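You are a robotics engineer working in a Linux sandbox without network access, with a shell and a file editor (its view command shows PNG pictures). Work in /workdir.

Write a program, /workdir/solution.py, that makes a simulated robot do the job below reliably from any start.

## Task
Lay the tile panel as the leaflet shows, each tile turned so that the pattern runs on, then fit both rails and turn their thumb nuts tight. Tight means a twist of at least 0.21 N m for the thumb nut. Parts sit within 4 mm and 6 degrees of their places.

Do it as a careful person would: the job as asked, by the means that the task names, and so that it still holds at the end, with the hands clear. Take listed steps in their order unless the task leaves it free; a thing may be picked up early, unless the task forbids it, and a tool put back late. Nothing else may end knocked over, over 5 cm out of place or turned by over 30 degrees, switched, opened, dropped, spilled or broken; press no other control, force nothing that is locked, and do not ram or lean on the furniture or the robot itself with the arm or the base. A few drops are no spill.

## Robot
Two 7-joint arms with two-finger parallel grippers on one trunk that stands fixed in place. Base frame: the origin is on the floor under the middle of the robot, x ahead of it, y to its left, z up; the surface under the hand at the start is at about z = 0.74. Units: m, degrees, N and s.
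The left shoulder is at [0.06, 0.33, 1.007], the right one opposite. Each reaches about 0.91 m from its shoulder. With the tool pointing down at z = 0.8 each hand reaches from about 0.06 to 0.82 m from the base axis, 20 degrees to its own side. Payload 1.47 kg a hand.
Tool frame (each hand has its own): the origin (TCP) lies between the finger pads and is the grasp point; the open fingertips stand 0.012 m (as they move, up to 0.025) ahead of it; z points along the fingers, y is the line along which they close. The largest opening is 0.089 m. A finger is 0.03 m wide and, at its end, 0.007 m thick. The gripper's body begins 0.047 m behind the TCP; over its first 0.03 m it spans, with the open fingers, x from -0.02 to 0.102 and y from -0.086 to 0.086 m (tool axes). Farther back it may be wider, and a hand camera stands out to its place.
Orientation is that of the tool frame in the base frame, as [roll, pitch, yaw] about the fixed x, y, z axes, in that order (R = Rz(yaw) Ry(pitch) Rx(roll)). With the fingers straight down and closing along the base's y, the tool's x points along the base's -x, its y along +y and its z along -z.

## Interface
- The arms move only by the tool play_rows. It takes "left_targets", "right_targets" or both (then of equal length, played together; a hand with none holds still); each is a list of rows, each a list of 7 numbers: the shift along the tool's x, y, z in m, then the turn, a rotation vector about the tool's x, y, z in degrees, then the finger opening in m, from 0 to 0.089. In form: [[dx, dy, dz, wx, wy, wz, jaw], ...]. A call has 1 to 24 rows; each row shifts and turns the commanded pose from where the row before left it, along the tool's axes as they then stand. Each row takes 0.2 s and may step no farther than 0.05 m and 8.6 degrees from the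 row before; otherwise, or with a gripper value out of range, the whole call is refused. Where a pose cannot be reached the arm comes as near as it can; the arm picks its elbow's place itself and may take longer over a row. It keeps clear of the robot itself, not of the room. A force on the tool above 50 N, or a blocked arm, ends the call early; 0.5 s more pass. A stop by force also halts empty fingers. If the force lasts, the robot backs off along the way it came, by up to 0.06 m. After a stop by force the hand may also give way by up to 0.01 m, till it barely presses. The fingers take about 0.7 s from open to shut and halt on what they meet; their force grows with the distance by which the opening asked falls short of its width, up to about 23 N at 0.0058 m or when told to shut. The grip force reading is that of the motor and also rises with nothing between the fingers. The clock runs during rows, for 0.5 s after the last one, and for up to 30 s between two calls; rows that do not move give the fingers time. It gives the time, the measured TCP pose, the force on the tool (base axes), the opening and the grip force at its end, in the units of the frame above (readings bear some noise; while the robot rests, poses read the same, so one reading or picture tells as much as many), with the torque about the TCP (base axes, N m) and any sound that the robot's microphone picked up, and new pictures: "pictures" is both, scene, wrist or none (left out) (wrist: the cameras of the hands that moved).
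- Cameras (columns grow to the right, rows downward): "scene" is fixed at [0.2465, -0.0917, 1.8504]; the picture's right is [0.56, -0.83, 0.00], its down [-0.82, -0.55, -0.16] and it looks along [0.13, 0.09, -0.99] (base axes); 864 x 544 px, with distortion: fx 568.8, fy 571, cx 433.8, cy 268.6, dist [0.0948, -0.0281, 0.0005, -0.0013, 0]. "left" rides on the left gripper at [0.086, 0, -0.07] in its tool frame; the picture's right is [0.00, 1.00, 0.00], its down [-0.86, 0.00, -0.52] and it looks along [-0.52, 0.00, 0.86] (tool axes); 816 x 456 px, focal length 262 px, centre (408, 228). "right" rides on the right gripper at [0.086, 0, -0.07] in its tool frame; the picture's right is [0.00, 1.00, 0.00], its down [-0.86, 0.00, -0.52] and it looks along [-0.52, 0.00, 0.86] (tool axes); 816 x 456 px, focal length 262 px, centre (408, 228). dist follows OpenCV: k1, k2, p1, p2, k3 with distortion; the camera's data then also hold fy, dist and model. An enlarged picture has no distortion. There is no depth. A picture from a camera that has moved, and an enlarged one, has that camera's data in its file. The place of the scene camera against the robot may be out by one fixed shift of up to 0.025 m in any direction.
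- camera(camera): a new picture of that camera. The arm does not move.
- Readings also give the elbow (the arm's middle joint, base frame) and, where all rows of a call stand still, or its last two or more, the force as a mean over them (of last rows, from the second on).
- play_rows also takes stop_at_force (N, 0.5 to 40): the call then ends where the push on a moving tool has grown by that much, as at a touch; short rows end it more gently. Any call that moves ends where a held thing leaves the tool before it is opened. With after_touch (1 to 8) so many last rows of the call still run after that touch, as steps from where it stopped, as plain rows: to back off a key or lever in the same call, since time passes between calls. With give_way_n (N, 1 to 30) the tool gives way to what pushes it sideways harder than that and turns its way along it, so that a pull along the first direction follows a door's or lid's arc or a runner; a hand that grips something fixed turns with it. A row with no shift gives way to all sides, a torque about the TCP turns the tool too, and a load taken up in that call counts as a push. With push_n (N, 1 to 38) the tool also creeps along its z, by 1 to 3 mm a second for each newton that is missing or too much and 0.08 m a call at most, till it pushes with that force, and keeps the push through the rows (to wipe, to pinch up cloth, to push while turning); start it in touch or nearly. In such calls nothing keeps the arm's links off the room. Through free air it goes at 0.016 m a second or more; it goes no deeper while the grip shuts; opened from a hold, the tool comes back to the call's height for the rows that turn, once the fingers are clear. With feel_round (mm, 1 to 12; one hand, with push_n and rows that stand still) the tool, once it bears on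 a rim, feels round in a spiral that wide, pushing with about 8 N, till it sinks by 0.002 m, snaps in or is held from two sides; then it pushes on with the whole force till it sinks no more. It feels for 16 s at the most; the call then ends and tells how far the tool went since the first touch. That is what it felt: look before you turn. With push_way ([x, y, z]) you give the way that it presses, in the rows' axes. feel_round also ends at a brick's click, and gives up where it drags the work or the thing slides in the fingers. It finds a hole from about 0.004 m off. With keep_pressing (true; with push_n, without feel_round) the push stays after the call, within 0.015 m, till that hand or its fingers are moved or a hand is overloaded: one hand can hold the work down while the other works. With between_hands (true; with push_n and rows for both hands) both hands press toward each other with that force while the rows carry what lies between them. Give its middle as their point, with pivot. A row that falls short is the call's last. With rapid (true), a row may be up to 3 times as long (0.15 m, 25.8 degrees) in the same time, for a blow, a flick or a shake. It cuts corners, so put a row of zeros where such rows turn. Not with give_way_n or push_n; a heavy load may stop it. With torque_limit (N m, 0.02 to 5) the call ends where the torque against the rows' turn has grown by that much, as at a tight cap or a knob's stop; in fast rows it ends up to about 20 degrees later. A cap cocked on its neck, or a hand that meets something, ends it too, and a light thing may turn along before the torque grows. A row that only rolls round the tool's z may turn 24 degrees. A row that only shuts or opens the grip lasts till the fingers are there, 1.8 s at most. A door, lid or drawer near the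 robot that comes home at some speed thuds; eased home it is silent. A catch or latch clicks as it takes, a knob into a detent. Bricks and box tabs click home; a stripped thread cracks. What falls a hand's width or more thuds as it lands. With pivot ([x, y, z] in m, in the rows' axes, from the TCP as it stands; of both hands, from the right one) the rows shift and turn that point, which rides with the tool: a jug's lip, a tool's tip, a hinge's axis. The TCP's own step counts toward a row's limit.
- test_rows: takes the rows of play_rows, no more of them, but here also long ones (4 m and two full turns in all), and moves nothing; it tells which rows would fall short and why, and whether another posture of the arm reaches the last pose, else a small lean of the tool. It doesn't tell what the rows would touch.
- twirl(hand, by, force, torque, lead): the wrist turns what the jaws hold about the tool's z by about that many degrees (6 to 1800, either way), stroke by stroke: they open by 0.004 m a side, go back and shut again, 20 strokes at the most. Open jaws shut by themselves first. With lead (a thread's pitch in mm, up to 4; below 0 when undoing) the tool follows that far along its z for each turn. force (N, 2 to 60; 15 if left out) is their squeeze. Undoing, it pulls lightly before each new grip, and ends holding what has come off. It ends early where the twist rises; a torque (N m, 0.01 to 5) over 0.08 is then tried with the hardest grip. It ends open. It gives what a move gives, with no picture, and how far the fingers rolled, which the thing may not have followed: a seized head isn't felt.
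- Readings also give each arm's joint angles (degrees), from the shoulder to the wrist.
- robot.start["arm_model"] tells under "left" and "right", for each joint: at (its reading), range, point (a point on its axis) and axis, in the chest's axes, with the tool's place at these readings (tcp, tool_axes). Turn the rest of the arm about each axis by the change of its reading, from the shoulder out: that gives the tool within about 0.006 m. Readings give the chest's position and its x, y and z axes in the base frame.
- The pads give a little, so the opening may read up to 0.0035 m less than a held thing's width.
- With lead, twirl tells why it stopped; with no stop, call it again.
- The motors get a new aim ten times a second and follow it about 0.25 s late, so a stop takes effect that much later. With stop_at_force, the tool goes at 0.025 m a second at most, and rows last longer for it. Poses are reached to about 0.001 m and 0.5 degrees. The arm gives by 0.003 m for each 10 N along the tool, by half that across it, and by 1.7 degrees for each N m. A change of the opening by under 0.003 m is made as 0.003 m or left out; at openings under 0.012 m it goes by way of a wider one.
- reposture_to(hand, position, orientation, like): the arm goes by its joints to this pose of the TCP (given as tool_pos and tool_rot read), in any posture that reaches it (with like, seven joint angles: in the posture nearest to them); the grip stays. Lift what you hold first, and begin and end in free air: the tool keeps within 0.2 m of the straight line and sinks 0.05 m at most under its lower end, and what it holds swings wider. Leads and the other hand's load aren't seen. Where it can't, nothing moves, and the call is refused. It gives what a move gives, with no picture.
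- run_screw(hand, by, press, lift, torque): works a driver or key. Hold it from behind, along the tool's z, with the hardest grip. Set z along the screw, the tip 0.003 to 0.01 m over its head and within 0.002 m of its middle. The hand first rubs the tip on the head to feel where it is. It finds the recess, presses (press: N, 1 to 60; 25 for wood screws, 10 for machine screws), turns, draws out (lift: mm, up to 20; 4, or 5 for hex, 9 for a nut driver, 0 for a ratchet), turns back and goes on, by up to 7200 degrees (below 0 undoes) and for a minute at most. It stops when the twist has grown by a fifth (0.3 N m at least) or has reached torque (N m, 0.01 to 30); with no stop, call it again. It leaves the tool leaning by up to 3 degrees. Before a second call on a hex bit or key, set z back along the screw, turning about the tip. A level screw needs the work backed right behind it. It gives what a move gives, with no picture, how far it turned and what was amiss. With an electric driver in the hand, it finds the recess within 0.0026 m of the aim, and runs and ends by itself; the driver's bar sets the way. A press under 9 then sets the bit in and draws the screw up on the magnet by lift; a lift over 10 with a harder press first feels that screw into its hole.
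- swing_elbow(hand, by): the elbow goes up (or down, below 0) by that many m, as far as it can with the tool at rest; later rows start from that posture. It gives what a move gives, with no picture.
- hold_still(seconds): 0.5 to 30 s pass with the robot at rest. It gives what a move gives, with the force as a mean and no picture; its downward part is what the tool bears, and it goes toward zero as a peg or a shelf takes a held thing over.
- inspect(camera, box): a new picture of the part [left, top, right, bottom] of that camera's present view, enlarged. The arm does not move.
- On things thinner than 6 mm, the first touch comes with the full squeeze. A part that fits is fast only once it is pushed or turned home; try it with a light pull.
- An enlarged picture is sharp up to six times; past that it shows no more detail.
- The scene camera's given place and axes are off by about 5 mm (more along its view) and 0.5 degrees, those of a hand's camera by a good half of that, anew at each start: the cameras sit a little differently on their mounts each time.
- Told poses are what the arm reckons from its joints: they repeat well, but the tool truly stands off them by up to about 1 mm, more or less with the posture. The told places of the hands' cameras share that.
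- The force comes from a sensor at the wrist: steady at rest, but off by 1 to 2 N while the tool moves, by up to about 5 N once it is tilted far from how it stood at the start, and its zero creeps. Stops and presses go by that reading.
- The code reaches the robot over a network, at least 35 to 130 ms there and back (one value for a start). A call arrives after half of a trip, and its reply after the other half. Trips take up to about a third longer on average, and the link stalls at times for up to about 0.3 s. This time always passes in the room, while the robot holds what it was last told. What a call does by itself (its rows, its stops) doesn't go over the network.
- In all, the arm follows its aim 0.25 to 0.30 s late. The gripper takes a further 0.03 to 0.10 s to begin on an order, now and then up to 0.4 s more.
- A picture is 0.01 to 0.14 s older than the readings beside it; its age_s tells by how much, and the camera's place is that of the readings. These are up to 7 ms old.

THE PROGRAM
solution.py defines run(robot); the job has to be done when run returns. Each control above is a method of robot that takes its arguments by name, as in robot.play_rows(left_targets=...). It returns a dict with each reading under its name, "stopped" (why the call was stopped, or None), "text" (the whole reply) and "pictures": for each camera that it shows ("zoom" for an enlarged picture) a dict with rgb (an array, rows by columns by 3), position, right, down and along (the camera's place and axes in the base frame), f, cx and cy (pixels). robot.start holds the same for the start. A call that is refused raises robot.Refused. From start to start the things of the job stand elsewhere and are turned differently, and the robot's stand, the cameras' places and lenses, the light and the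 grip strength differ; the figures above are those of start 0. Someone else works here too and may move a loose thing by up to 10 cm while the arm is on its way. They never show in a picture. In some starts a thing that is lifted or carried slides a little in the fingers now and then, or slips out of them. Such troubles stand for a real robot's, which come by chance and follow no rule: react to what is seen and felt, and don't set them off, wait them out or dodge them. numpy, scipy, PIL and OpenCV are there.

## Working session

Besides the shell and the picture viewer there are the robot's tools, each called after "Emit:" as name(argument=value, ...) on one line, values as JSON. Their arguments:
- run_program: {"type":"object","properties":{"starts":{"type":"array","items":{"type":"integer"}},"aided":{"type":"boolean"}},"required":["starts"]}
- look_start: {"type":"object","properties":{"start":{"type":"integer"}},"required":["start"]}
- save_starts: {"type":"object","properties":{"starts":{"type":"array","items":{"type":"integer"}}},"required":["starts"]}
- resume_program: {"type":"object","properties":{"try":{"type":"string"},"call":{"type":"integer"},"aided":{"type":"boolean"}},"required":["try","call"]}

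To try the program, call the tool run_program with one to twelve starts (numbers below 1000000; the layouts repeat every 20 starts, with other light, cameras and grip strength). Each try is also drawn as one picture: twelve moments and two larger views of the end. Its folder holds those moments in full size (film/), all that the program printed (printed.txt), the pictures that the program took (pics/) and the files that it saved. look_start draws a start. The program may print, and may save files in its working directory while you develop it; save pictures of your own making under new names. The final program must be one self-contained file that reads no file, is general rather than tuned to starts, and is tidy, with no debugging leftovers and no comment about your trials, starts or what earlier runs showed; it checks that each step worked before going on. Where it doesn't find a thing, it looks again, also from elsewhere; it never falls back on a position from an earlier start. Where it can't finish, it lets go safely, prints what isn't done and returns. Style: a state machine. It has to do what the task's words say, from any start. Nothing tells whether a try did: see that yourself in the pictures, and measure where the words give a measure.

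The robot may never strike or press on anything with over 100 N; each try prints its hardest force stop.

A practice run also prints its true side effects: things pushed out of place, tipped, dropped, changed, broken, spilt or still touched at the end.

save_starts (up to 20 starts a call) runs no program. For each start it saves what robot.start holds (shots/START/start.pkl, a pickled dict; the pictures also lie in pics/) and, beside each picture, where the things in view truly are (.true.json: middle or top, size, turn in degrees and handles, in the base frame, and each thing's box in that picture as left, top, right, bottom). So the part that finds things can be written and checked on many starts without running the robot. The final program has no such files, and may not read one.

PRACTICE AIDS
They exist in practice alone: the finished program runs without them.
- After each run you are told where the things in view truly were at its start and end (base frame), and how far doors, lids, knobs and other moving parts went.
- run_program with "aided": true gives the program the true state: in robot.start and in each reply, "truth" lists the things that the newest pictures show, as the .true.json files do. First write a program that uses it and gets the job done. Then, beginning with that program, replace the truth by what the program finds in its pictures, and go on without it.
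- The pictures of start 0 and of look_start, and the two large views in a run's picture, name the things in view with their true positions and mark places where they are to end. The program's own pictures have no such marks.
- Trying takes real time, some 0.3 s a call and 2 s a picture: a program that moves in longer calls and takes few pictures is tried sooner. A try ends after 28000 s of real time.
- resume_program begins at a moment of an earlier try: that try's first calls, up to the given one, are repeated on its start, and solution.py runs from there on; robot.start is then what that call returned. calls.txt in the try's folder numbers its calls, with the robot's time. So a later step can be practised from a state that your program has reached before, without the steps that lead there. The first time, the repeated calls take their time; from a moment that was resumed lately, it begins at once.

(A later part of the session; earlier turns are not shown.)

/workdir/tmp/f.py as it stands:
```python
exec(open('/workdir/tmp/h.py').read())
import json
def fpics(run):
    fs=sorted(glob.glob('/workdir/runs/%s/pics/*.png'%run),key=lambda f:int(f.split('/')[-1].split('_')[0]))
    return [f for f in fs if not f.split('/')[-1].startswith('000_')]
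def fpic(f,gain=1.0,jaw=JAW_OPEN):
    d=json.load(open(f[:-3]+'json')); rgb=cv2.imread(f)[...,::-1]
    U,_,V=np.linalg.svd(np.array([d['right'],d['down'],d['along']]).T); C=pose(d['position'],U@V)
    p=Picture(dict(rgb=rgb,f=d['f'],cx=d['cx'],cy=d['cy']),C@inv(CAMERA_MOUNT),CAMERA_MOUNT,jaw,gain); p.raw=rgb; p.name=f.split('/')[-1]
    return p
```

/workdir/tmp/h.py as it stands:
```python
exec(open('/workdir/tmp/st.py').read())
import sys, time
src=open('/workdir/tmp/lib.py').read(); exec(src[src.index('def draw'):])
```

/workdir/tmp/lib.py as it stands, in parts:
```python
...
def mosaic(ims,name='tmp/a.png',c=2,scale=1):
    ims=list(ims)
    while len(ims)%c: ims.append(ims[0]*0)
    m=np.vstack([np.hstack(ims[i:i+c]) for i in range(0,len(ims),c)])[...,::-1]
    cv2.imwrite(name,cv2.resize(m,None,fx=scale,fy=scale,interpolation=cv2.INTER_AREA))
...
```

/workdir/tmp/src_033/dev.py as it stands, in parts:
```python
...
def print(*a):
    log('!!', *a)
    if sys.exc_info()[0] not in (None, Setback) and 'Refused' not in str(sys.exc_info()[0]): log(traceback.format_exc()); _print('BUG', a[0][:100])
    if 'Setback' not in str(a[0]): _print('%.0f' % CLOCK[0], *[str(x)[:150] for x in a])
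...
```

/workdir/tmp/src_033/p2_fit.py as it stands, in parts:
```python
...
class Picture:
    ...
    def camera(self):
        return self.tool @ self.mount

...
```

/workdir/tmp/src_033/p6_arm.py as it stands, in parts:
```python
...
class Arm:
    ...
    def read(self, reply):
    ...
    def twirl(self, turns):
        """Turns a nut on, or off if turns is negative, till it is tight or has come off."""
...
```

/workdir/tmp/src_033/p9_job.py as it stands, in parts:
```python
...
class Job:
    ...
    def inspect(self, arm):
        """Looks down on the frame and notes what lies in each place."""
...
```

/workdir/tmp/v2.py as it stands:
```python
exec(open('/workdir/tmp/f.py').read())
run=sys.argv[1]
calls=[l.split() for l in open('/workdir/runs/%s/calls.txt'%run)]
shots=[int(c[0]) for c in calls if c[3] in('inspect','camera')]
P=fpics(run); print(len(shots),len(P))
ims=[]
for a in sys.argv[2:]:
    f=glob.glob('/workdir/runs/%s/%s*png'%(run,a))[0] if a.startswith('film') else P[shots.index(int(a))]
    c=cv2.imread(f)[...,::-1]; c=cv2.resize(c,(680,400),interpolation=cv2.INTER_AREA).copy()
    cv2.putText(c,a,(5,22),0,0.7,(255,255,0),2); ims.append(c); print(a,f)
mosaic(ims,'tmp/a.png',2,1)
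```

```bash
cd /workdir && python tmp/v2.py 033_start168 981 990 film/10 1035 1038 1041 1046 1105 && cat src/dev.py | head -120
```

```text
151 151
981 /workdir/runs/033_start168/pics/1044_zoom.png
990 /workdir/runs/033_start168/pics/1053_zoom.png
film/10 /workdir/runs/033_start168/film/10_2112s.png
1035 /workdir/runs/033_start168/pics/1103_zoom.png
1038 /workdir/runs/033_start168/pics/1106_zoom.png
1041 /workdir/runs/033_start168/pics/1109_zoom.png
1046 /workdir/runs/033_start168/pics/1114_zoom.png
1105 /workdir/runs/033_start168/pics/1174_zoom.png


# ================================================================ development hooks
import sys, pickle, time, traceback, functools
np.set_printoptions(precision=1, suppress=True, linewidth=170)
LOG = open('log.txt', 'w')
_print = print
CLOCK = [0.0]
def log(*a):
    LOG.write('%6.1f ' % CLOCK[0] + ' '.join(str(x) for x in a) + '\n'); LOG.flush()
def print(*a):
    log('!!', *a)
    if sys.exc_info()[0] not in (None, Setback) and 'Refused' not in str(sys.exc_info()[0]): log(traceback.format_exc()); _print('BUG', a[0][:100])
    if 'Setback' not in str(a[0]): _print('%.0f' % CLOCK[0], *[str(x)[:150] for x in a])
def fmt(T):
    return 'None' if T is None else '(%.1f %.1f %.1f y%.1f t%.1f)' % (*(T[:3, 3] * 1e3), yaw_of(T), tilt_of(T))
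def fmt6(D):
    return '(%.2f %.2f %.2f | %.2f %.2f %.2f)' % (*(D[:3, 3] * 1e3), *np.degrees(logr(D[:3, :3])))
LAST = [{}]; TRUTH = [None]; META = []
class Spy:
    def __init__(s, robot): s.r = robot; s.n = 0
    def __getattr__(s, name):
        v = getattr(s.r, name)
        if name in ('start', 'Refused') or not callable(v): return v
        def call(**k):
            s.n += 1
            try: r = v(**k)
            except s.r.Refused as e:
                s.n -= 1; log('   REFUSED', name, {a: np.round(b, 3).tolist() if a != 'hand' else b for a, b in k.items() if 'targets' not in a}, str(e)[:200], 'from', LAST[0].get(k.get('hand', 'left') + '_joint angles'), LAST[0].get(k.get('hand', 'left') + '_tool_pos')); raise
            if 'left_tool_pos' in r: LAST[0] = r
            CLOCK[0] = r.get('time', CLOCK[0])
            if r.get('truth'): TRUTH[0] = r['truth']
            if r.get('stopped') and 'as much as was asked' not in r['stopped']: log('   #%d stopped:' % s.n, r['stopped'][:160])
            t = r.get('text', '')
            for line in t.split('\n'):
                if any(w in line.lower() for w in ('sound', 'heard', 'thud', 'click', 'crack')) and not line.lower().strip().endswith('none'): log('   #%d SOUND' % s.n, line[:200])
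            if name in ('twirl',) or 'push_n' in k: log('   #%d' % s.n, name, {a: b for a, b in k.items() if 'targets' not in a}, ' / '.join(l for l in t.split('\n') if not l.startswith(('time', 'stopped', 'chest', 'left_', 'right_')))[:300], [r.get(a + '_tool_pos') for a in ('left', 'right') if k.get('hand') == a or a + '_targets' in k])
            return r
        return call
def _state(name):
    f = getattr(Job, name)
    @functools.wraps(f)
    def g(self, *a):
        if name != 'choose': log('#%d' % self.robot.n, name, self.arm.side)
        r = f(self, *a)
        h = HOOKS.get(name)
        if h: h(self, *a)
        return r
    setattr(Job, name, g)
def truth_near(T, h=0.016):
    c = [t for t in TRUTH[0] or [] if 'centre' in t]
    if not c: return ''
    m = apply(T, [0, 0, -h / 2])
    t = min(c, key=lambda t: np.linalg.norm(np.array(t['centre']) - m))
    return 'truth-est %s' % np.round((np.array(t['centre']) - m) * 1e3, 1)
def h_cal(j):
    for a in j.arms:
        if a.frame is not None: log('  frame', a.side, fmt(a.frame), 'mount', fmt6(pose(a.mount[:3, 3] - CAMERA_MOUNT[:3, 3], a.mount[:3, :3] @ CAMERA_MOUNT[:3, :3].T)), a.gain)
    log('  leaflet', fmt(j.bench.leaflet))
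def h_survey(j):
    log('  loose', ' '.join('%s%s' % (p.kind[:3], tuple(int(v) for v in p.pose[:2, 3] * 1e3)) for p in j.bench.loose))
def h_choose(j):
    p = j.plan
    if p: log('plan', p.arm.side, p.part.kind, fmt(p.part.pose), '->', p.place.name if p.place else ('drag ' if p.dragged else 'aside ') + fmt(p.goal), 'grip', fmt(p.grip @ pose(R=FLIP)), 'open %.0f cost %.1f' % (p.opening * 1e3, p.cost), 'gap', p.gap)
def h_approach(j):
    log('  seen', fmt(j.plan.part.pose), truth_near(j.plan.part.pose, SIZES[j.plan.part.kind][2]), 'open %.0f' % (j.plan.opening * 1e3)); j.g0 = j.plan.grip
def h_grip(j):
    log('  in hand', fmt6(inv(j.plan.grip) @ j.g0 if 0 else pose(inv(j.plan.grip)[:3, 3] - inv(j.g0)[:3, 3], inv(j.plan.grip)[:3, :3] @ j.g0[:3, :3])), 'w %.1f' % (j.arm.width * 1e3), truth_near(j.arm.tool @ inv(j.plan.grip), SIZES[j.plan.part.kind][2]))
def h_inspect(j, arm):
    log('  panel', ' '.join(('%d:%.1f,%.1f,%.1f' % (i, *((p.seen - p.pose)[:2, 3] * 1e3), wrap(yaw_of(p.seen) - yaw_of(p.pose), 180)) if p.seen is not None else '%d:None' % i) for i, p in enumerate(j.bench.places) if p.tries and (not p.done or i == 15 or i % 4 == 3 and not j.bench.places[i + 1].tries or p.kind == 'rail' or j.bench.places[15].tries and not j.bench.places[15].done)), 'loose', len(j.bench.loose))
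HOOKS = dict(calibrate=h_cal, survey=h_survey, search=h_survey, choose=h_choose, approach=h_approach, measure_grip=h_grip, inspect=h_inspect)
for _n in [n for n, f in vars(Job).items() if callable(f) and not n.startswith('_') and n not in ('run', 'use', 'view', 'stand_at', 'view_frame', 'look_again', 'look_at', 'let_go', 'next_place', 'plan_for', 'succeed', 'lower_over_stud', 'press_on', 'point_over', 'arms_in_turn') and not isinstance(f, staticmethod)]: _state(_n)
_feel = Arm.feel
def feel(self, T, *a, **k):
    r = _feel(self, T, *a, **k)
    log('   feel', 'HIT' if r else 'ok', 'off', (self.tool[:3, 3] - T[:3, 3]) * 1e3, 'F', self.force)
    return r
Arm.feel = feel
_tw = Job.nut_twist
def nut_twist(self):
    arm = self.arm; _play = arm.play; seen = []
    def play(*a, **k):
        r = _play(*a, **k); seen.append(round(float(arm.twist), 2)); return r
    arm.play = play
    t = _tw(self)
    log('   twist', t, seen)
    if EXTRA and self.next_place() is self.bench.places[19]:
        seen.clear()
        for k in range(40): arm.play([arm.aim @ pose(R=rz(2))])
        log('   extra', seen)
    del arm.play
    return t
Job.nut_twist = nut_twist
EXTRA = False
_picture = Arm.picture
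def picture(self, box=None):
    p = _picture(self, box)
    META.append(dict(n=self.robot.n, tool=p.tool, mount=p.mount, jaw=p.jaw, gain=self.gain, frame=self.frame, side=self.side, truth=TRUTH[0], f=p.f, c=p.centre))
    pickle.dump(META, open('meta.pkl', 'wb'))
    return p
Arm.picture = picture
RESUME = None
DROP = {}
UNDO = 0
RNG = [None]; DROPPED = {}
_carry = Job.carry
@functools.wraps(_carry)
def carry(self):
    plan, arm = self.plan, self.arm
    kind = 'tile' if plan.part.kind in COLOURS else plan.part.kind
    key = self.next_place().name
    if RNG[0].random() < DROP.get(kind, 0) and DROPPED.get(key, 0) < 2 and len(plan.way) > 3:
        DROPPED[key] = DROPPED.get(key, 0) + 1
        k = max(2, int(len(plan.way) * RNG[0].uniform(0.3, 1.0)))
        arm.move(plan.way[0], step=0.012); arm.play(plan.way[1:k])
        log('DROP', plan.part.kind, 'at', fmt(inv(arm.frame) @ arm.tool @ inv(plan.grip)))
        arm.jaw = arm.width + 0.006; arm.play((plan.way[k:] + plan.way[-1:] * 2)[:2]); arm.jaw = 0
        arm.play([shifted(arm.aim, 0.01 * UP)], ) if 0 else None
        arm.jaw = arm.width; self.held = None
        raise Setback('forced drop')
```

View /workdir/tmp/a.png

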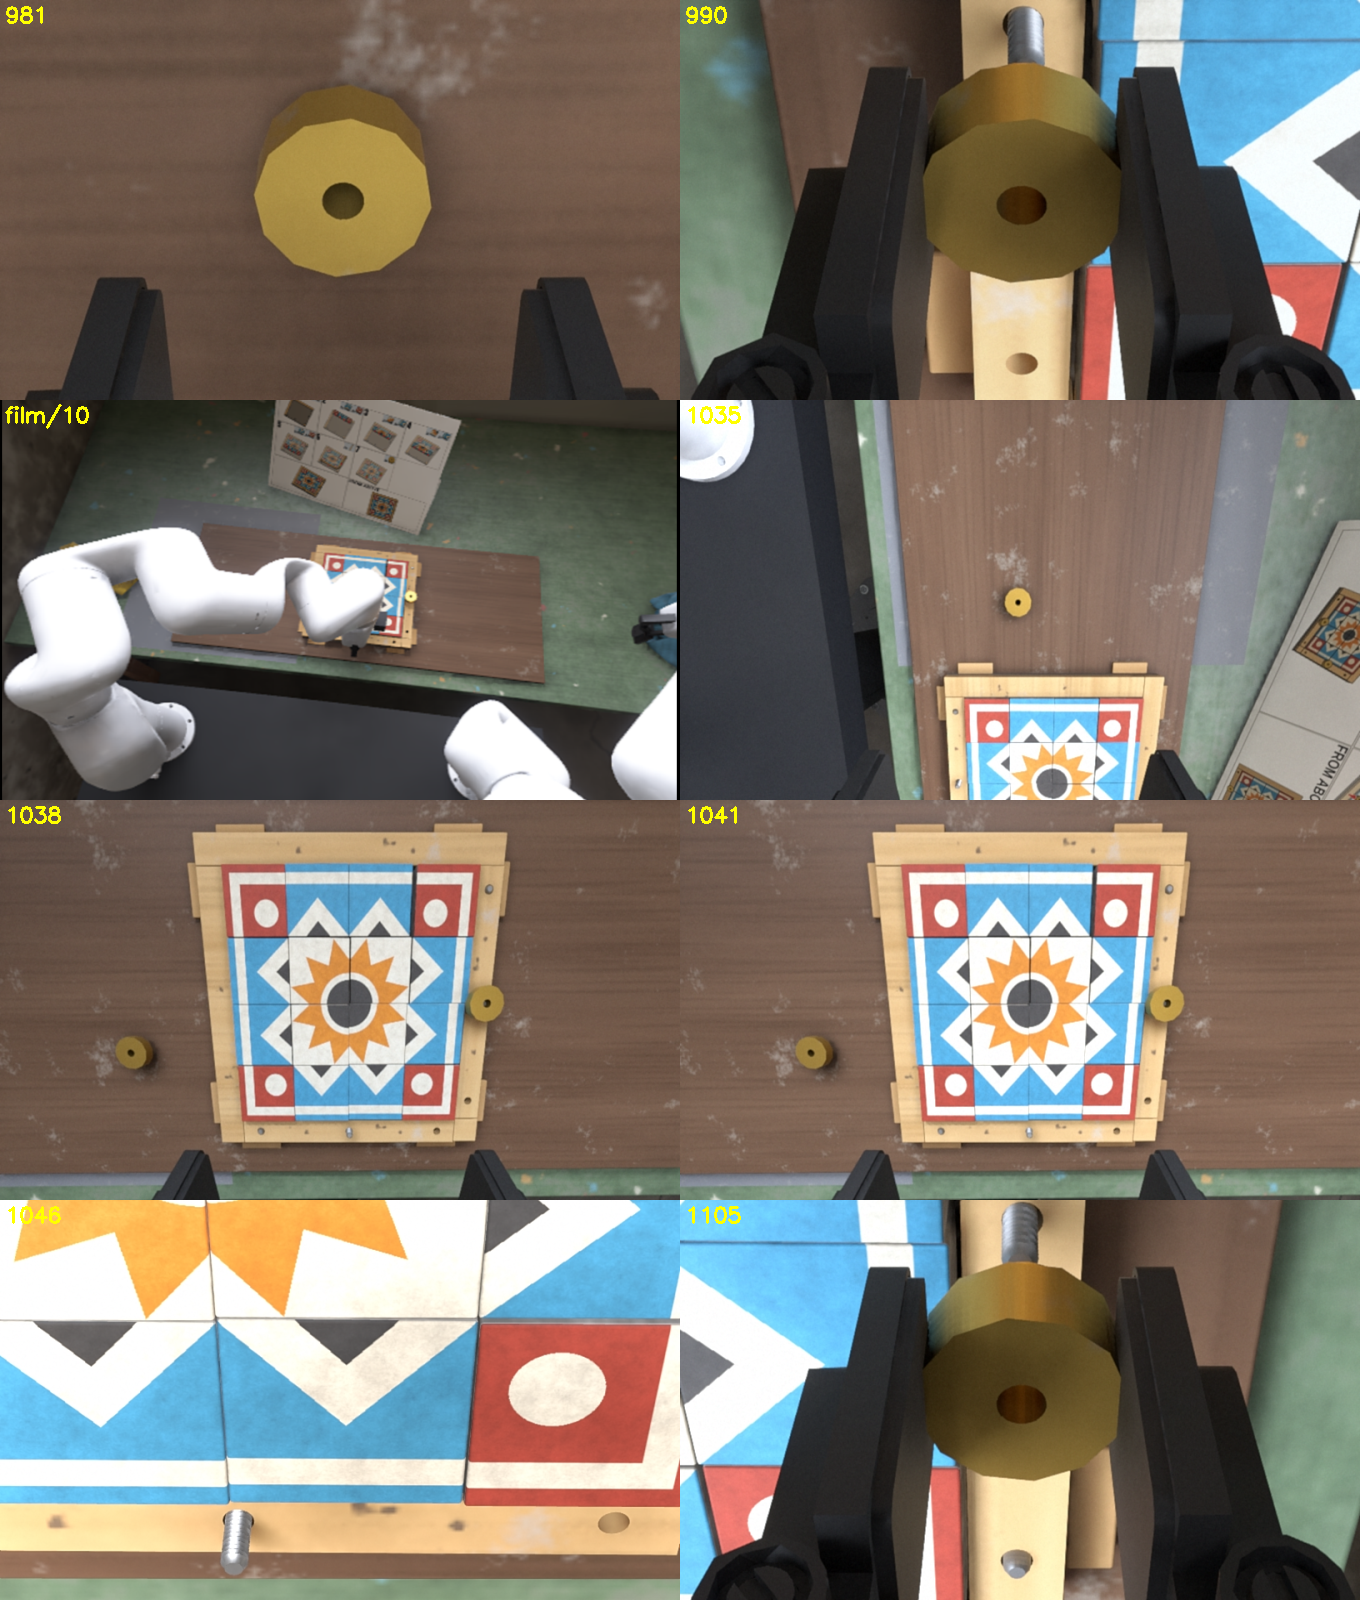

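```bash
cd /workdir && sed -n 120,175p src/dev.py; cat build.sh; grep -h "twirl" runs/032_start*/log.txt | cut -c1-330 | head -40
```

```text
        raise Setback('forced drop')
    return _carry(self)
Job.carry = carry
_check = Job.check_nut
@functools.wraps(_check)
def check_nut(self):
    global NUT_TIGHT
    place = self.next_place()
    if place.tries == 1 and place.pushes == 0 and RNG[0].random() < UNDO:
        log('FORCED UNDO'); place.pushes = 2; keep, NUT_TIGHT = NUT_TIGHT, 9
        try: return _check(self)
        finally: NUT_TIGHT = keep
    return _check(self)
Job.check_nut = check_nut
MAXSET = 12
_rec = Job.recover
def recover(self):
    if self.setbacks > MAXSET: return None
    return _rec(self)
Job.recover = recover
_choose = Job.choose
def choose(self):
    b = self.bench
    STATES[self.robot.n] = pickle.dumps(dict(arms=[(a.frame, a.mount, a.gain, a.jaw, a.parked, a.aim) for a in self.arms], arm=self.arms.index(self.arm), places=[vars(p) for p in b.places], loose=[vars(p) for p in b.loose], leaflet=b.leaflet, start=START[0]))
    pickle.dump(STATES, open('states.pkl', 'wb'))
    return _choose(self)
Job.choose = choose
STATES = {}; START = [None]
def make_job(robot):
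    spy = Spy(robot); RNG[0] = np.random.default_rng(int(np.asarray(robot.start['pictures']['scene']['rgb']).sum()) if robot.start.get('pictures', {}).get('scene') else 1)
    if RESUME:
        s = pickle.loads(pickle.load(open('/workdir/runs/%s/states.pkl' % RESUME[0], 'rb'))[RESUME[1]])
        spy.start = {**s['start'], **{k: v for k, v in robot.start.items() if k != 'pictures' and v is not None}}
        spy.n = RESUME[1]
    START[0] = {k: spy.start[k] for k in spy.start if k not in ('pictures', 'truth', 'text')}
    START[0]['pictures'] = {k: dict(f=v['f'], cx=v['cx'], cy=v['cy'], rgb=np.zeros((456, 816, 0))) for k, v in spy.start['pictures'].items()}
    j = Job(spy)
    if RESUME:
        for a, v in zip(j.arms, s['arms']): a.frame, a.mount, a.gain, a.jaw, a.parked, a.aim = v
        j.arm = j.arms[s['arm']]; j.bench.leaflet = s['leaflet']
        for p, v in zip(j.bench.places, s['places']): vars(p).update({k: x for k, x in v.items() if k in ('seen', 'done', 'tries', 'pushes')})
        j.bench.loose = [Part(**v) for v in s['loose']]
        j.calibrate = j.choose
    return j
def run(robot):
    t0 = time.time()
    try:
        j = make_job(robot); j.run()
    except Exception:
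        print(traceback.format_exc()[-140:]); log(traceback.format_exc())
    log('real %.0f cpu %.0f' % (time.time() - t0, time.process_time()))
#!/bin/sh
cd /workdir
if [ "$1" = final ]; then cat src/p[1-9]*.py > solution.py; else cat src/p[1-9]*.py src/dev.py > solution.py; fi
python -c "exec(open('/workdir/solution.py').read().replace(\"open('log.txt', 'w')\",\"open('/dev/null','w')\"))" && wc -l solution.py
1105.1    #635 twirl {'hand': 'right', 'by': 1080.0, 'lead': 1.0, 'torque': 0.3} fingers rolled: 1020.0 / strokes: 7 [[0.4273, -0.012, 0.8131]]
1165.1    #636 twirl {'hand': 'right', 'by': 1080.0, 'lead': 1.0, 'torque': 0.3} fingers rolled: 900.0 / strokes: 6 [[0.427, -0.0123, 0.8112]]
1199.7    #637 twirl {'hand': 'right', 'by': np.float64(681.267135212223), 'lead': 1.0, 'torque': 0.3} fingers rolled: 272.0 / strokes: 4 [[0.4273, -0.0124, 0.8106]]
1427.9    #732 twirl {'hand': 'left', 'by': 1080.0, 'lead': 1.0, 'torque': 0.3} fingers rolled: 1080.0 / strokes: 7 [[0.3152, 0.1008, 0.8115]]
1491.0    #733 twirl {'hand': 'left', 'by': 1080.0, 'lead': 1.0, 'torque': 0.3} fingers rolled: 1000.0 / strokes: 7 [[0.3152, 0.1001, 0.8079]]
1514.9    #734 twirl {'hand': 'left', 'by': np.float64(524.624512663715), 'lead': 1.0, 'torque': 0.3} fingers rolled: 122.0 / strokes: 3 [[0.3152, 0.0993, 0.8071]]
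1134.6    #657 twirl {'hand': 'right', 'by': 1080.0, 'lead': 1.0, 'torque': 0.3} fingers rolled: 1030.0 / strokes: 7 [[0.479, -0.113, 0.8112]]
1194.6    #658 twirl {'hand': 'right', 'by': 1080.0, 'lead': 1.0, 'torque': 0.3} fingers rolled: 900.0 / strokes: 6 [[0.4779, -0.1129, 0.8092]]
1229.0    #659 twirl {'hand': 'right', 'by': np.float64(808.8041654292973), 'lead': 1.0, 'torque': 0.3} fingers rolled: 271.0 / strokes: 4 [[0.478, -0.1126, 0.8092]]
1352.9    #705 twirl {'hand': 'left', 'by': 1080.0, 'lead': 1.0, 'torque': 0.3} fingers rolled: 1080.0 / strokes: 7 [[0.365, -0.0003, 0.8116]]
1414.4    #706 twirl {'hand': 'left', 'by': 1080.0, 'lead': 1.0, 'torque': 0.3} fingers rolled: 1050.0 / strokes: 7 [[0.3659, -0.0006, 0.808]]
1436.9    #707 twirl {'hand': 'left', 'by': np.float64(409.153612575246), 'lead': 1.0, 'torque': 0.3} fingers rolled: 54.0 / strokes: 2 [[0.3652, 0.0002, 0.8085]]
1322.0    #714 twirl {'hand': 'right', 'by': 1080.0, 'lead': 1.0, 'torque': 0.3} fingers rolled: 1030.0 / strokes: 7 [[0.4273, -0.1623, 0.8127]]
1382.1    #715 twirl {'hand': 'right', 'by': 1080.0, 'lead': 1.0, 'torque': 0.3} fingers rolled: 900.0 / strokes: 6 [[0.4276, -0.1628, 0.81]]
1416.6    #716 twirl {'hand': 'right', 'by': np.float64(427.28087444841225), 'lead': 1.0, 'torque': 0.3} fingers rolled: 245.0 / strokes: 4 [[0.4279, -0.1624, 0.8097]]
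1567.3    #767 twirl {'hand': 'left', 'by': 1080.0, 'lead': 1.0, 'torque': 0.3} fingers rolled: 1080.0 / strokes: 7 [[0.3148, -0.0487, 0.8139]]
1627.8    #768 twirl {'hand': 'left', 'by': 1080.0, 'lead': 1.0, 'torque': 0.3} fingers rolled: 940.0 / strokes: 6 [[0.3149, -0.0497, 0.8128]]
1661.8    #769 twirl {'hand': 'left', 'by': np.float64(728.848165446193), 'lead': 1.0, 'torque': 0.3} fingers rolled: 220.0 / strokes: 4 [[0.3145, -0.0485, 0.8136]]
1712.7    #807 twirl {'hand': 'left', 'by': 540.0, 'lead': 1.0, 'torque': 0.3} fingers rolled: 11.0 / strokes: 2 [[0.3152, -0.0488, 0.8076]]
1177.1    #668 twirl {'hand': 'right', 'by': 1080.0, 'lead': 1.0, 'torque': 0.3} fingers rolled: 1080.0 / strokes: 7 [[0.5287, -0.1628, 0.8163]]
1236.7    #669 twirl {'hand': 'right', 'by': 1080.0, 'lead': 1.0, 'torque': 0.3} fingers rolled: 950.0 / strokes: 6 [[0.5283, -0.1627, 0.8133]]
1260.8    #670 twirl {'hand': 'right', 'by': np.float64(550.1653971060659), 'lead': 1.0, 'torque': 0.3} fingers rolled: 147.0 / strokes: 3 [[0.5292, -0.1626, 0.8133]]
1389.3    #717 twirl {'hand': 'left', 'by': 1080.0, 'lead': 1.0, 'torque': 0.3} fingers rolled: 960.0 / strokes: 6 [[0.415, -0.0497, 0.8138]]
1448.9    #718 twirl {'hand': 'left', 'by': 1080.0, 'lead': 1.0, 'torque': 0.3} fingers rolled: 900.0 / strokes: 6 [[0.415, -0.0498, 0.8126]]
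1484.7    #719 twirl {'hand': 'left', 'by': np.float64(727.9920239109582), 'lead': 1.0, 'torque': 0.3} fingers rolled: 323.0 / strokes: 4 [[0.4149, -0.0496, 0.8128]]
1214.2    #675 twirl {'hand': 'right', 'by': 1080.0, 'lead': 1.0, 'torque': 0.3} fingers rolled: 1030.0 / strokes: 7 [[0.4784, -0.0631, 0.8124]]
1274.3    #676 twirl {'hand': 'right', 'by': 1080.0, 'lead': 1.0, 'torque': 0.3} fingers rolled: 900.0 / strokes: 6 [[0.4782, -0.0628, 0.811]]
1309.0    #677 twirl {'hand': 'right', 'by': np.float64(853.3174693067091), 'lead': 1.0, 'torque': 0.3} fingers rolled: 271.0 / strokes: 4 [[0.4779, -0.0628, 0.8106]]
1429.7    #715 twirl {'hand': 'left', 'by': 1080.0, 'lead': 1.0, 'torque': 0.3} fingers rolled: 1080.0 / strokes: 7 [[0.3657, 0.0499, 0.8108]]
1492.5    #716 twirl {'hand': 'left', 'by': 1080.0, 'lead': 1.0, 'torque': 0.3} fingers rolled: 1010.0 / strokes: 7 [[0.365, 0.0507, 0.8078]]
1515.2    #717 twirl {'hand': 'left', 'by': np.float64(383.4142500408633), 'lead': 1.0, 'torque': 0.3} fingers rolled: 63.0 / strokes: 3 [[0.3655, 0.0509, 0.8074]]
1322.9    #725 twirl {'hand': 'right', 'by': 1080.0, 'lead': 1.0, 'torque': 0.3} fingers rolled: 1020.0 / strokes: 7 [[0.4277, -0.0617, 0.8118]]
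1383.7    #726 twirl {'hand': 'right', 'by': 1080.0, 'lead': 1.0, 'torque': 0.3} fingers rolled: 900.0 / strokes: 6 [[0.4283, -0.0627, 0.8089]]
1418.4    #727 twirl {'hand': 'right', 'by': np.float64(703.5918050557376), 'lead': 1.0, 'torque': 0.3} fingers rolled: 270.0 / strokes: 4 [[0.4289, -0.0624, 0.809]]
1574.2    #787 twirl {'hand': 'left', 'by': 1080.0, 'lead': 1.0, 'torque': 0.3} fingers rolled: 920.0 / strokes: 6 [[0.3156, 0.0501, 0.8131]]
1635.5    #788 twirl {'hand': 'left', 'by': 1080.0, 'lead': 1.0, 'torque': 0.3} fingers rolled: 900.0 / strokes: 6 [[0.3158, 0.0504, 0.8101]]
1671.3    #789 twirl {'hand': 'left', 'by': np.float64(689.503847671694), 'lead': 1.0, 'torque': 0.3} fingers rolled: 323.0 / strokes: 4 [[0.3155, 0.0507, 0.8095]]
1210.5    #677 twirl {'hand': 'right', 'by': 1080.0, 'lead': 1.0, 'torque': 0.3} fingers rolled: 1080.0 / strokes: 7 [[0.578, -0.2119, 0.8132]]
1271.5    #678 twirl {'hand': 'right', 'by': 1080.0, 'lead': 1.0, 'torque': 0.3} fingers rolled: 900.0 / strokes: 6 [[0.5778, -0.2123, 0.8106]]
1304.7    #679 twirl {'hand': 'right', 'by': np.float64(398.0547916648956), 'lead': 1.0, 'torque': 0.3} fingers rolled: 183.0 / strokes: 4 [[0.5781, -0.2122, 0.8104]]
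```

```bash
cd /workdir && cat > solution.py <<'EOF'
import numpy as np
def show(tag, r):
    keep = [l for l in r["text"].split("\n") if not l.startswith(("right_", "chest", "left_joint", "left_elbow"))]
    print(tag, " | ".join(keep)[:700])
def run(robot):
    show("start", robot.start)
    for by in (1080, 1080, 720):
        r = robot.twirl(hand="left", by=float(by), lead=1.0, torque=0.3)
        show("twirl %d" % by, r)
        robot.camera(camera="left")
        if r["stopped"]:
            break
EOF
```

```text
(no output)
```

Emit:
resume_program(try="033_start168", call=993, aided=true)

```text
start 168: the program ran to its end; ended at 1839 s after 6 calls; force stops 0; side effects: none; picture: runs/034_start168/film.png
truly, at the start (base frame, m): little red tile middle [0.486, 0.314, 0.76], turned -145.0 degrees; little blue tile middle [0.377, 0.226, 0.76], turned 126.0 degrees; little blue tile middle [0.306, 0.145, 0.76], turned -3.0 degrees; little red tile middle [0.268, -0.237, 0.76], turned -19.0 degrees; little blue tile middle [0.306, -0.333, 0.76], turned -92.0 degrees; little orange tile middle [0.28, -0.413, 0.76], turned 113.0 degrees; little orange tile middle [0.388, 0.145, 0.76], turned -92.0 degrees; little blue tile middle [0.388, -0.333, 0.76], turned 88.0 degrees; little blue tile middle [0.47, 0.145, 0.76], turned -3.0 degrees; little orange tile middle [0.47, -0.333, 0.76], turned 88.0 degrees; little orange tile middle [0.47, -0.245, 0.76], turned 178.0 degrees; little blue tile middle [0.445, 0.405, 0.748], turned 118.0 degrees; little red tile middle [0.272, 0.248, 0.76], turned -107.0 degrees; little blue tile middle [0.408, 0.313, 0.76], turned 84.0 degrees; little blue tile middle [0.388, -0.245, 0.76], turned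 -90.0 degrees; little red tile middle [0.406, -0.46, 0.76], turned -27.0 degrees
truly, at the end (base frame, m): little red tile middle [0.351, 0.026, 0.772], turned 0.0 degrees; little blue tile middle [0.402, 0.026, 0.772], turned 0.0 degrees; little blue tile middle [0.452, 0.026, 0.772], turned 0.0 degrees; little red tile middle [0.352, -0.125, 0.772], turned 90.0 degrees; little blue tile middle [0.453, -0.127, 0.772], turned -180.0 degrees; little orange tile middle [0.403, -0.075, 0.772], turned 90.0 degrees; little orange tile middle [0.402, -0.024, 0.772], turned 0.0 degrees; little blue tile middle [0.503, -0.024, 0.772], turned -90.0 degrees; little blue tile middle [0.352, -0.025, 0.772], turned 90.0 degrees; little orange tile middle [0.452, -0.024, 0.772], turned -90.0 degrees; little orange tile middle [0.453, -0.076, 0.772], turned -180.0 degrees; little blue tile middle [0.352, -0.075, 0.772], turned 90.0 degrees; little red tile middle [0.503, -0.128, 0.772], turned 180.0 degrees; little blue tile middle [0.403, -0.125, 0.772], turned -180.0 degrees; little blue tile middle [0.504, -0.074, 0.772], turned -90.0 degrees; little red tile middle [0.503, 0.026, 0.772], turned -90.0 degrees
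start time: 1680.6 | left_tool_pos: [0.3164, -0.0496, 0.8132] | left_tool_rot: [-179.6, -0.6, 90.0] | left_wrist_force: [0.6, -1.0, 0.4] | left_mean force: [0.27, -0.22, 2.05] | left_torque: [0.08, 0.01, 0.05] | left_grip_width: 0.0259 | left_grasp_force: 20.1 | left joints allow a turn about the tool's z of: [360.0, -30.0] | the left tool went since the first touch: [-0.0001, -0.0007, -0.0061] | stopped in row 2 (left hand): it sank and bears again, or is held from two sides; the commanded pose is now the measured one
twirl 1080 time: 1742.8 | left_tool_pos: [0.316, -0.0498, 0.8138] | left_tool_rot: [179.6, 1.0, -90.7] | left_wrist_force: [0.0, -0.3, 0.0] | left_mean force: [0.0, -0.41, 0.07] | left_torque: [0.05, 0.01, 0.01] | left_grip_width: 0.0397 | left_grasp_force: 0.0 | fingers rolled: 1080.0 | strokes: 7
twirl 1080 time: 1816.5 | left_tool_pos: [0.316, -0.0513, 0.8143] | left_tool_rot: [180.0, -1.1, 108.4] | left_wrist_force: [0.2, -0.3, 0.0] | left_mean force: [0.27, -0.27, 0.03] | left_torque: [0.06, 0.04, 0.02] | left_grip_width: 0.039 | left_grasp_force: 0.1 | fingers rolled: 1060.0 | strokes: 7
twirl 720 time: 1838.4 | left_tool_pos: [0.3159, -0.051, 0.8138] | left_tool_rot: [179.8, 1.5, -65.5] | left_wrist_force: [0.1, -0.2, 0.2] | left_mean force: [0.14, -0.23, 0.18] | left_torque: [0.05, 0.02, 0.02] | left_grip_width: 0.0397 | left_grasp_force: 0.1 | fingers rolled: 45.0 | strokes: 2 | stopped: the twist at the wrist rose to the torque asked for
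```

```bash
cd /workdir && cat > solution.py <<'EOF'
import numpy as np
def show(tag, r):
    keep = [l for l in r["text"].split("\n") if not l.startswith(("right_", "chest", "left_joint", "left_elbow"))]
    print(tag, " | ".join(keep)[:700])
def run(robot):
    show("start", robot.start)
    robot.camera(camera="left")
    robot.inspect(camera="left", box=[272, 170, 544, 322])
EOF
```

```text
(no output)
```

Emit:
resume_program(try="033_start168", call=996)

```text
start 168: the program ran to its end; ended at 1836 s after 2 calls; force stops 0; side effects: none; picture: runs/035_start168/film.png
truly, at the start (base frame, m): little red tile middle [0.486, 0.314, 0.76], turned -145.0 degrees; little blue tile middle [0.377, 0.226, 0.76], turned 126.0 degrees; little blue tile middle [0.306, 0.145, 0.76], turned -3.0 degrees; little red tile middle [0.268, -0.237, 0.76], turned -19.0 degrees; little blue tile middle [0.306, -0.333, 0.76], turned -92.0 degrees; little orange tile middle [0.28, -0.413, 0.76], turned 113.0 degrees; little orange tile middle [0.388, 0.145, 0.76], turned -92.0 degrees; little blue tile middle [0.388, -0.333, 0.76], turned 88.0 degrees; little blue tile middle [0.47, 0.145, 0.76], turned -3.0 degrees; little orange tile middle [0.47, -0.333, 0.76], turned 88.0 degrees; little orange tile middle [0.47, -0.245, 0.76], turned 178.0 degrees; little blue tile middle [0.445, 0.405, 0.748], turned 118.0 degrees; little red tile middle [0.272, 0.248, 0.76], turned -107.0 degrees; little blue tile middle [0.408, 0.313, 0.76], turned 84.0 degrees; little blue tile middle [0.388, -0.245, 0.76], turned -90.0 degrees; little red tile middle [0.406, -0.46, 0.76], turned -27.0 degrees
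truly, at the end (base frame, m): little red tile middle [0.351, 0.026, 0.772], turned 0.0 degrees; little blue tile middle [0.402, 0.026, 0.772], turned 0.0 degrees; little blue tile middle [0.452, 0.026, 0.772], turned 0.0 degrees; little red tile middle [0.352, -0.125, 0.772], turned 90.0 degrees; little blue tile middle [0.453, -0.127, 0.772], turned 180.0 degrees; little orange tile middle [0.403, -0.074, 0.772], turned 90.0 degrees; little orange tile middle [0.402, -0.024, 0.772], turned 0.0 degrees; little blue tile middle [0.503, -0.024, 0.772], turned -90.0 degrees; little blue tile middle [0.352, -0.024, 0.772], turned 90.0 degrees; little orange tile middle [0.453, -0.024, 0.772], turned -90.0 degrees; little orange tile middle [0.453, -0.076, 0.772], turned 180.0 degrees; little blue tile middle [0.352, -0.074, 0.772], turned 90.0 degrees; little red tile middle [0.503, -0.128, 0.772], turned 180.0 degrees; little blue tile middle [0.403, -0.125, 0.772], turned 180.0 degrees; little blue tile middle [0.504, -0.074, 0.772], turned -90.0 degrees; little red tile middle [0.503, 0.026, 0.772], turned -90.0 degrees
start time: 1835.7 | left_tool_pos: [0.3153, -0.0506, 0.8148] | left_tool_rot: [178.3, 0.3, 160.9] | left_wrist_force: [0.0, -0.3, 0.0] | left_mean force: [0.08, -0.3, 0.0] | left_torque: [0.05, 0.01, 0.02] | left_grip_width: 0.0397 | left_grasp_force: 0.0 | fingers rolled: 54.0 | strokes: 2 | stopped: the twist at the wrist rose to the torque asked for
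```

```bash
cd /workdir && ls runs/035_start168/pics | tail; cat > solution.py <<'EOF'
import numpy as np
def show(tag, r):
    keep = [l for l in r["text"].split("\n") if not l.startswith(("right_", "chest", "left_joint", "left_elbow"))]
    print(tag, " | ".join(keep)[:700])
def run(robot):
    show("start", robot.start)
    robot.inspect(camera="left", box=[272, 170, 544, 322])
EOF
```

```text
1063_left.json
1063_left.png
1064_zoom.json
1064_zoom.png
```

Emit:
resume_program(try="033_start168", call=1000)

```text
start 168: the program ran to its end; ended at 1841 s after 1 calls; force stops 0; side effects: pn nut is still touched; picture: runs/036_start168/film.png
truly, at the start (base frame, m): little red tile middle [0.486, 0.314, 0.76], turned -145.0 degrees; little blue tile middle [0.377, 0.226, 0.76], turned 126.0 degrees; little blue tile middle [0.306, 0.145, 0.76], turned -3.0 degrees; little red tile middle [0.268, -0.237, 0.76], turned -19.0 degrees; little blue tile middle [0.306, -0.333, 0.76], turned -92.0 degrees; little orange tile middle [0.28, -0.413, 0.76], turned 113.0 degrees; little orange tile middle [0.388, 0.145, 0.76], turned -92.0 degrees; little blue tile middle [0.388, -0.333, 0.76], turned 88.0 degrees; little blue tile middle [0.47, 0.145, 0.76], turned -3.0 degrees; little orange tile middle [0.47, -0.333, 0.76], turned 88.0 degrees; little orange tile middle [0.47, -0.245, 0.76], turned 178.0 degrees; little blue tile middle [0.445, 0.405, 0.748], turned 118.0 degrees; little red tile middle [0.272, 0.248, 0.76], turned -107.0 degrees; little blue tile middle [0.408, 0.313, 0.76], turned 84.0 degrees; little blue tile middle [0.388, -0.245, 0.76], turned -90.0 degrees; little red tile middle [0.406, -0.46, 0.76], turned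 -27.0 degrees
truly, at the end (base frame, m): little red tile middle [0.351, 0.026, 0.772], turned 0.0 degrees; little blue tile middle [0.402, 0.026, 0.772], turned 0.0 degrees; little blue tile middle [0.452, 0.026, 0.772], turned 0.0 degrees; little red tile middle [0.352, -0.125, 0.772], turned 90.0 degrees; little blue tile middle [0.453, -0.127, 0.772], turned 180.0 degrees; little orange tile middle [0.403, -0.074, 0.772], turned 90.0 degrees; little orange tile middle [0.402, -0.024, 0.772], turned 0.0 degrees; little blue tile middle [0.503, -0.024, 0.772], turned -90.0 degrees; little blue tile middle [0.352, -0.024, 0.772], turned 90.0 degrees; little orange tile middle [0.453, -0.024, 0.772], turned -90.0 degrees; little orange tile middle [0.453, -0.076, 0.772], turned 180.0 degrees; little blue tile middle [0.352, -0.075, 0.772], turned 90.0 degrees; little red tile middle [0.503, -0.128, 0.772], turned 180.0 degrees; little blue tile middle [0.403, -0.125, 0.772], turned 180.0 degrees; little blue tile middle [0.504, -0.074, 0.772], turned -90.0 degrees; little red tile middle [0.503, 0.026, 0.772], turned -90.0 degrees
start time: 1841.3 | left_tool_pos: [0.316, -0.0494, 0.8174] | left_tool_rot: [179.7, 0.0, 150.2] | left_wrist_force: [0.2, -0.3, 0.1] | left_torque: [0.04, 0.03, 0.02] | left_grip_width: 0.0 | left_grasp_force: 16.2 | left joints allow a turn about the tool's z of: [60.0, -330.0] | stopped in row 8 (left hand): the force on the tool changed by as much as was asked; the commanded pose now lies on the row's line, as far along as the tool got
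```

```bash
cd /workdir && grep -n "def tip_reach" -A8 src/*.py; grep -h -A3 "check_nut" runs/032_start*/log.txt | grep -E "feel" | head -30; python - <<'EOF'
exec(open('/workdir/tmp/f.py').read())
ims=[cv2.resize(cv2.imread(f)[...,::-1],(816,456)) for f in ['runs/035_start168/pics/1063_left.png','runs/035_start168/pics/1064_zoom.png']+sorted(glob.glob('runs/036_start168/pics/*.png'))+sorted(glob.glob('runs/034_start168/pics/*.png'))[-1:]]
mosaic(ims,'tmp/a.png',2,1)
EOF
```

```text
src/p2_fit.py:79:def tip_reach(jaw):
src/p2_fit.py-80-    """How far the fingertips stand ahead of the TCP at an opening."""
src/p2_fit.py-81-    return np.interp(jaw, [0, 0.015, 0.027, 0.05, 0.06, 0.07, 0.08, 0.089],
src/p2_fit.py-82-                     [0.0249, 0.0255, 0.0253, 0.0231, 0.0213, 0.0189, 0.0158, 0.0124])
src/p2_fit.py-83-
src/p2_fit.py-84-
src/p2_fit.py-85-def edge(a, b, tone, step):
src/p2_fit.py-86-    """Rows of (point, direction, tone) along a to b; the tone is stronger on the left."""
src/p2_fit.py-87-    a, b = (np.append(p, 0.0)[:3] for p in (a, b))
1205.5    feel HIT off [-0.2  0.8  3.6] F [-0.1  0.2  0.9]
1210.4    feel ok off [-0.  -0.9  0.1] F [-0.2  0.2  0.2]
1520.3    feel HIT off [ 0.3 -0.3  3.9] F [0.2 0.  0.9]
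1525.1    feel ok off [-0.   0.5  0.1] F [ 0.3 -0.3  0.1]
1234.8    feel HIT off [0.4 0.4 3.9] F [-0.8 -0.4  1.2]
1239.6    feel ok off [-0.1  0.1  0.3] F [-0.7 -0.3  1.1]
1442.5    feel HIT off [1.3 0.2 3.7] F [-0.1 -0.1  0.1]
1447.3    feel ok off [-0.3  0.2 -0.6] F [-0.3  0.3 -0.1]
1422.7    feel HIT off [ 0.4 -0.1  4.1] F [-0.6 -0.4 -0.2]
1427.8    feel ok off [ 0.1  0.1 -0.2] F [-0.3 -0.3 -0.8]
1668.0    feel HIT off [ 0.  -0.9  3.7] F [-0.6  0.1  1.7]
1673.1    feel ok off [ 0.   0.4 -0.2] F [-0.6  0.1  0.4]
1718.4    feel HIT off [ 0.4 -0.7  3.9] F [-1.1  0.7  0.7]
1723.5    feel ok off [0.1 0.2 1. ] F [-0.8  0.2  0.6]
1266.6    feel HIT off [ 0.  -0.5  4. ] F [ 0.1 -0.5  0. ]
1271.5    feel ok off [0.1 0.1 0. ] F [ 0.1 -0.6 -0.1]
1490.4    feel HIT off [-0.4 -0.8  4.1] F [-0.2  0.7  1.1]
1495.3    feel ok off [ 0.5  0.8 -0.1] F [-0.1  0.3  0.5]
1315.1    feel HIT off [0.2 0.5 4.1] F [ 0.5 -0.1 -0.3]
1320.0    feel ok off [-0.7 -0.1 -0. ] F [ 0.4 -0.6 -1.2]
1521.0    feel HIT off [0.5 0.  4. ] F [-0.2 -1.4 -0.6]
1526.0    feel ok off [0.1 0.6 0.1] F [-0.1 -1.9 -0.2]
1424.4    feel HIT off [-0.  -0.1  4. ] F [-0.5  0.7  0.9]
1429.3    feel ok off [0.5 0.  0.4] F [-0.3  0.6  0.3]
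1676.9    feel HIT off [ 0.  -0.2  4.1] F [-0.6  0.5  1.2]
1681.8    feel ok off [0.1 0.5 0.1] F [-0.2  0.1  0.1]
1310.2    feel HIT off [-0.2  0.5  4. ] F [ 0.  -0.2  0.2]
1315.2    feel ok off [ 0.6 -0.5  0.3] F [-0.1 -0.1 -0.6]
1618.2    feel HIT off [ 0.4 -0.4  3.8] F [-1.   0.1  0. ]
1623.0    feel ok off [ 0.  -0.1 -0.2] F [-1.2  0.  -0.4]
```

View /workdir/tmp/a.png

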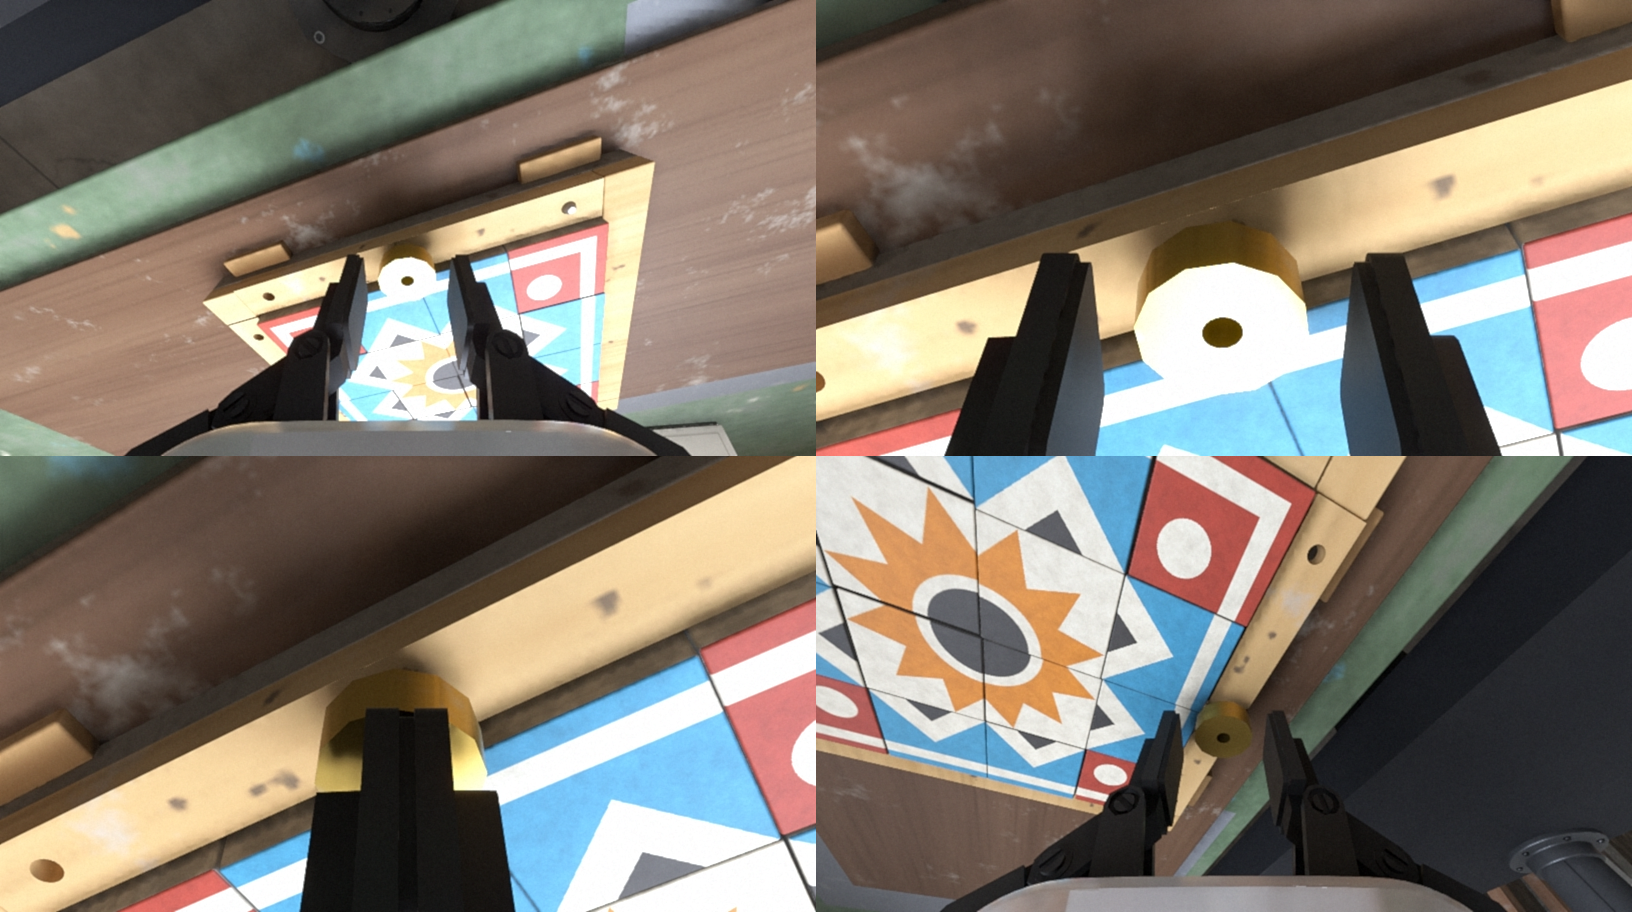

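Emit:
resume_program(try="033_start168", call=1003)

```text
start 168: the program ran to its end; ended at 1846 s after 1 calls; force stops 0; side effects: none; picture: runs/037_start168/film.png
truly, at the start (base frame, m): little red tile middle [0.486, 0.314, 0.76], turned -145.0 degrees; little blue tile middle [0.377, 0.226, 0.76], turned 126.0 degrees; little blue tile middle [0.306, 0.145, 0.76], turned -3.0 degrees; little red tile middle [0.268, -0.237, 0.76], turned -19.0 degrees; little blue tile middle [0.306, -0.333, 0.76], turned -92.0 degrees; little orange tile middle [0.28, -0.413, 0.76], turned 113.0 degrees; little orange tile middle [0.388, 0.145, 0.76], turned -92.0 degrees; little blue tile middle [0.388, -0.333, 0.76], turned 88.0 degrees; little blue tile middle [0.47, 0.145, 0.76], turned -3.0 degrees; little orange tile middle [0.47, -0.333, 0.76], turned 88.0 degrees; little orange tile middle [0.47, -0.245, 0.76], turned 178.0 degrees; little blue tile middle [0.445, 0.405, 0.748], turned 118.0 degrees; little red tile middle [0.272, 0.248, 0.76], turned -107.0 degrees; little blue tile middle [0.408, 0.313, 0.76], turned 84.0 degrees; little blue tile middle [0.388, -0.245, 0.76], turned -90.0 degrees; little red tile middle [0.406, -0.46, 0.76], turned -27.0 degrees
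truly, at the end (base frame, m): little red tile middle [0.351, 0.026, 0.772], turned 0.0 degrees; little blue tile middle [0.402, 0.026, 0.772], turned 0.0 degrees; little blue tile middle [0.452, 0.026, 0.772], turned 0.0 degrees; little red tile middle [0.352, -0.125, 0.772], turned 90.0 degrees; little blue tile middle [0.453, -0.127, 0.772], turned 180.0 degrees; little orange tile middle [0.403, -0.074, 0.772], turned 90.0 degrees; little orange tile middle [0.402, -0.024, 0.772], turned 0.0 degrees; little blue tile middle [0.503, -0.024, 0.772], turned -90.0 degrees; little blue tile middle [0.352, -0.024, 0.772], turned 90.0 degrees; little orange tile middle [0.453, -0.024, 0.772], turned -90.0 degrees; little orange tile middle [0.453, -0.076, 0.772], turned 180.0 degrees; little blue tile middle [0.352, -0.075, 0.772], turned 90.0 degrees; little red tile middle [0.503, -0.128, 0.772], turned 180.0 degrees; little blue tile middle [0.403, -0.125, 0.772], turned 180.0 degrees; little blue tile middle [0.504, -0.074, 0.772], turned -90.0 degrees; little red tile middle [0.503, 0.026, 0.772], turned -90.0 degrees
start time: 1846.1 | left_tool_pos: [0.3157, -0.0496, 0.8078] | left_tool_rot: [179.7, 0.0, 150.2] | left_wrist_force: [0.0, -0.3, 0.0] | left_torque: [0.06, 0.01, 0.02] | left_grip_width: 0.0387 | left_grasp_force: 0.0 | left joints allow a turn about the tool's z of: [60.0, -330.0]
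```

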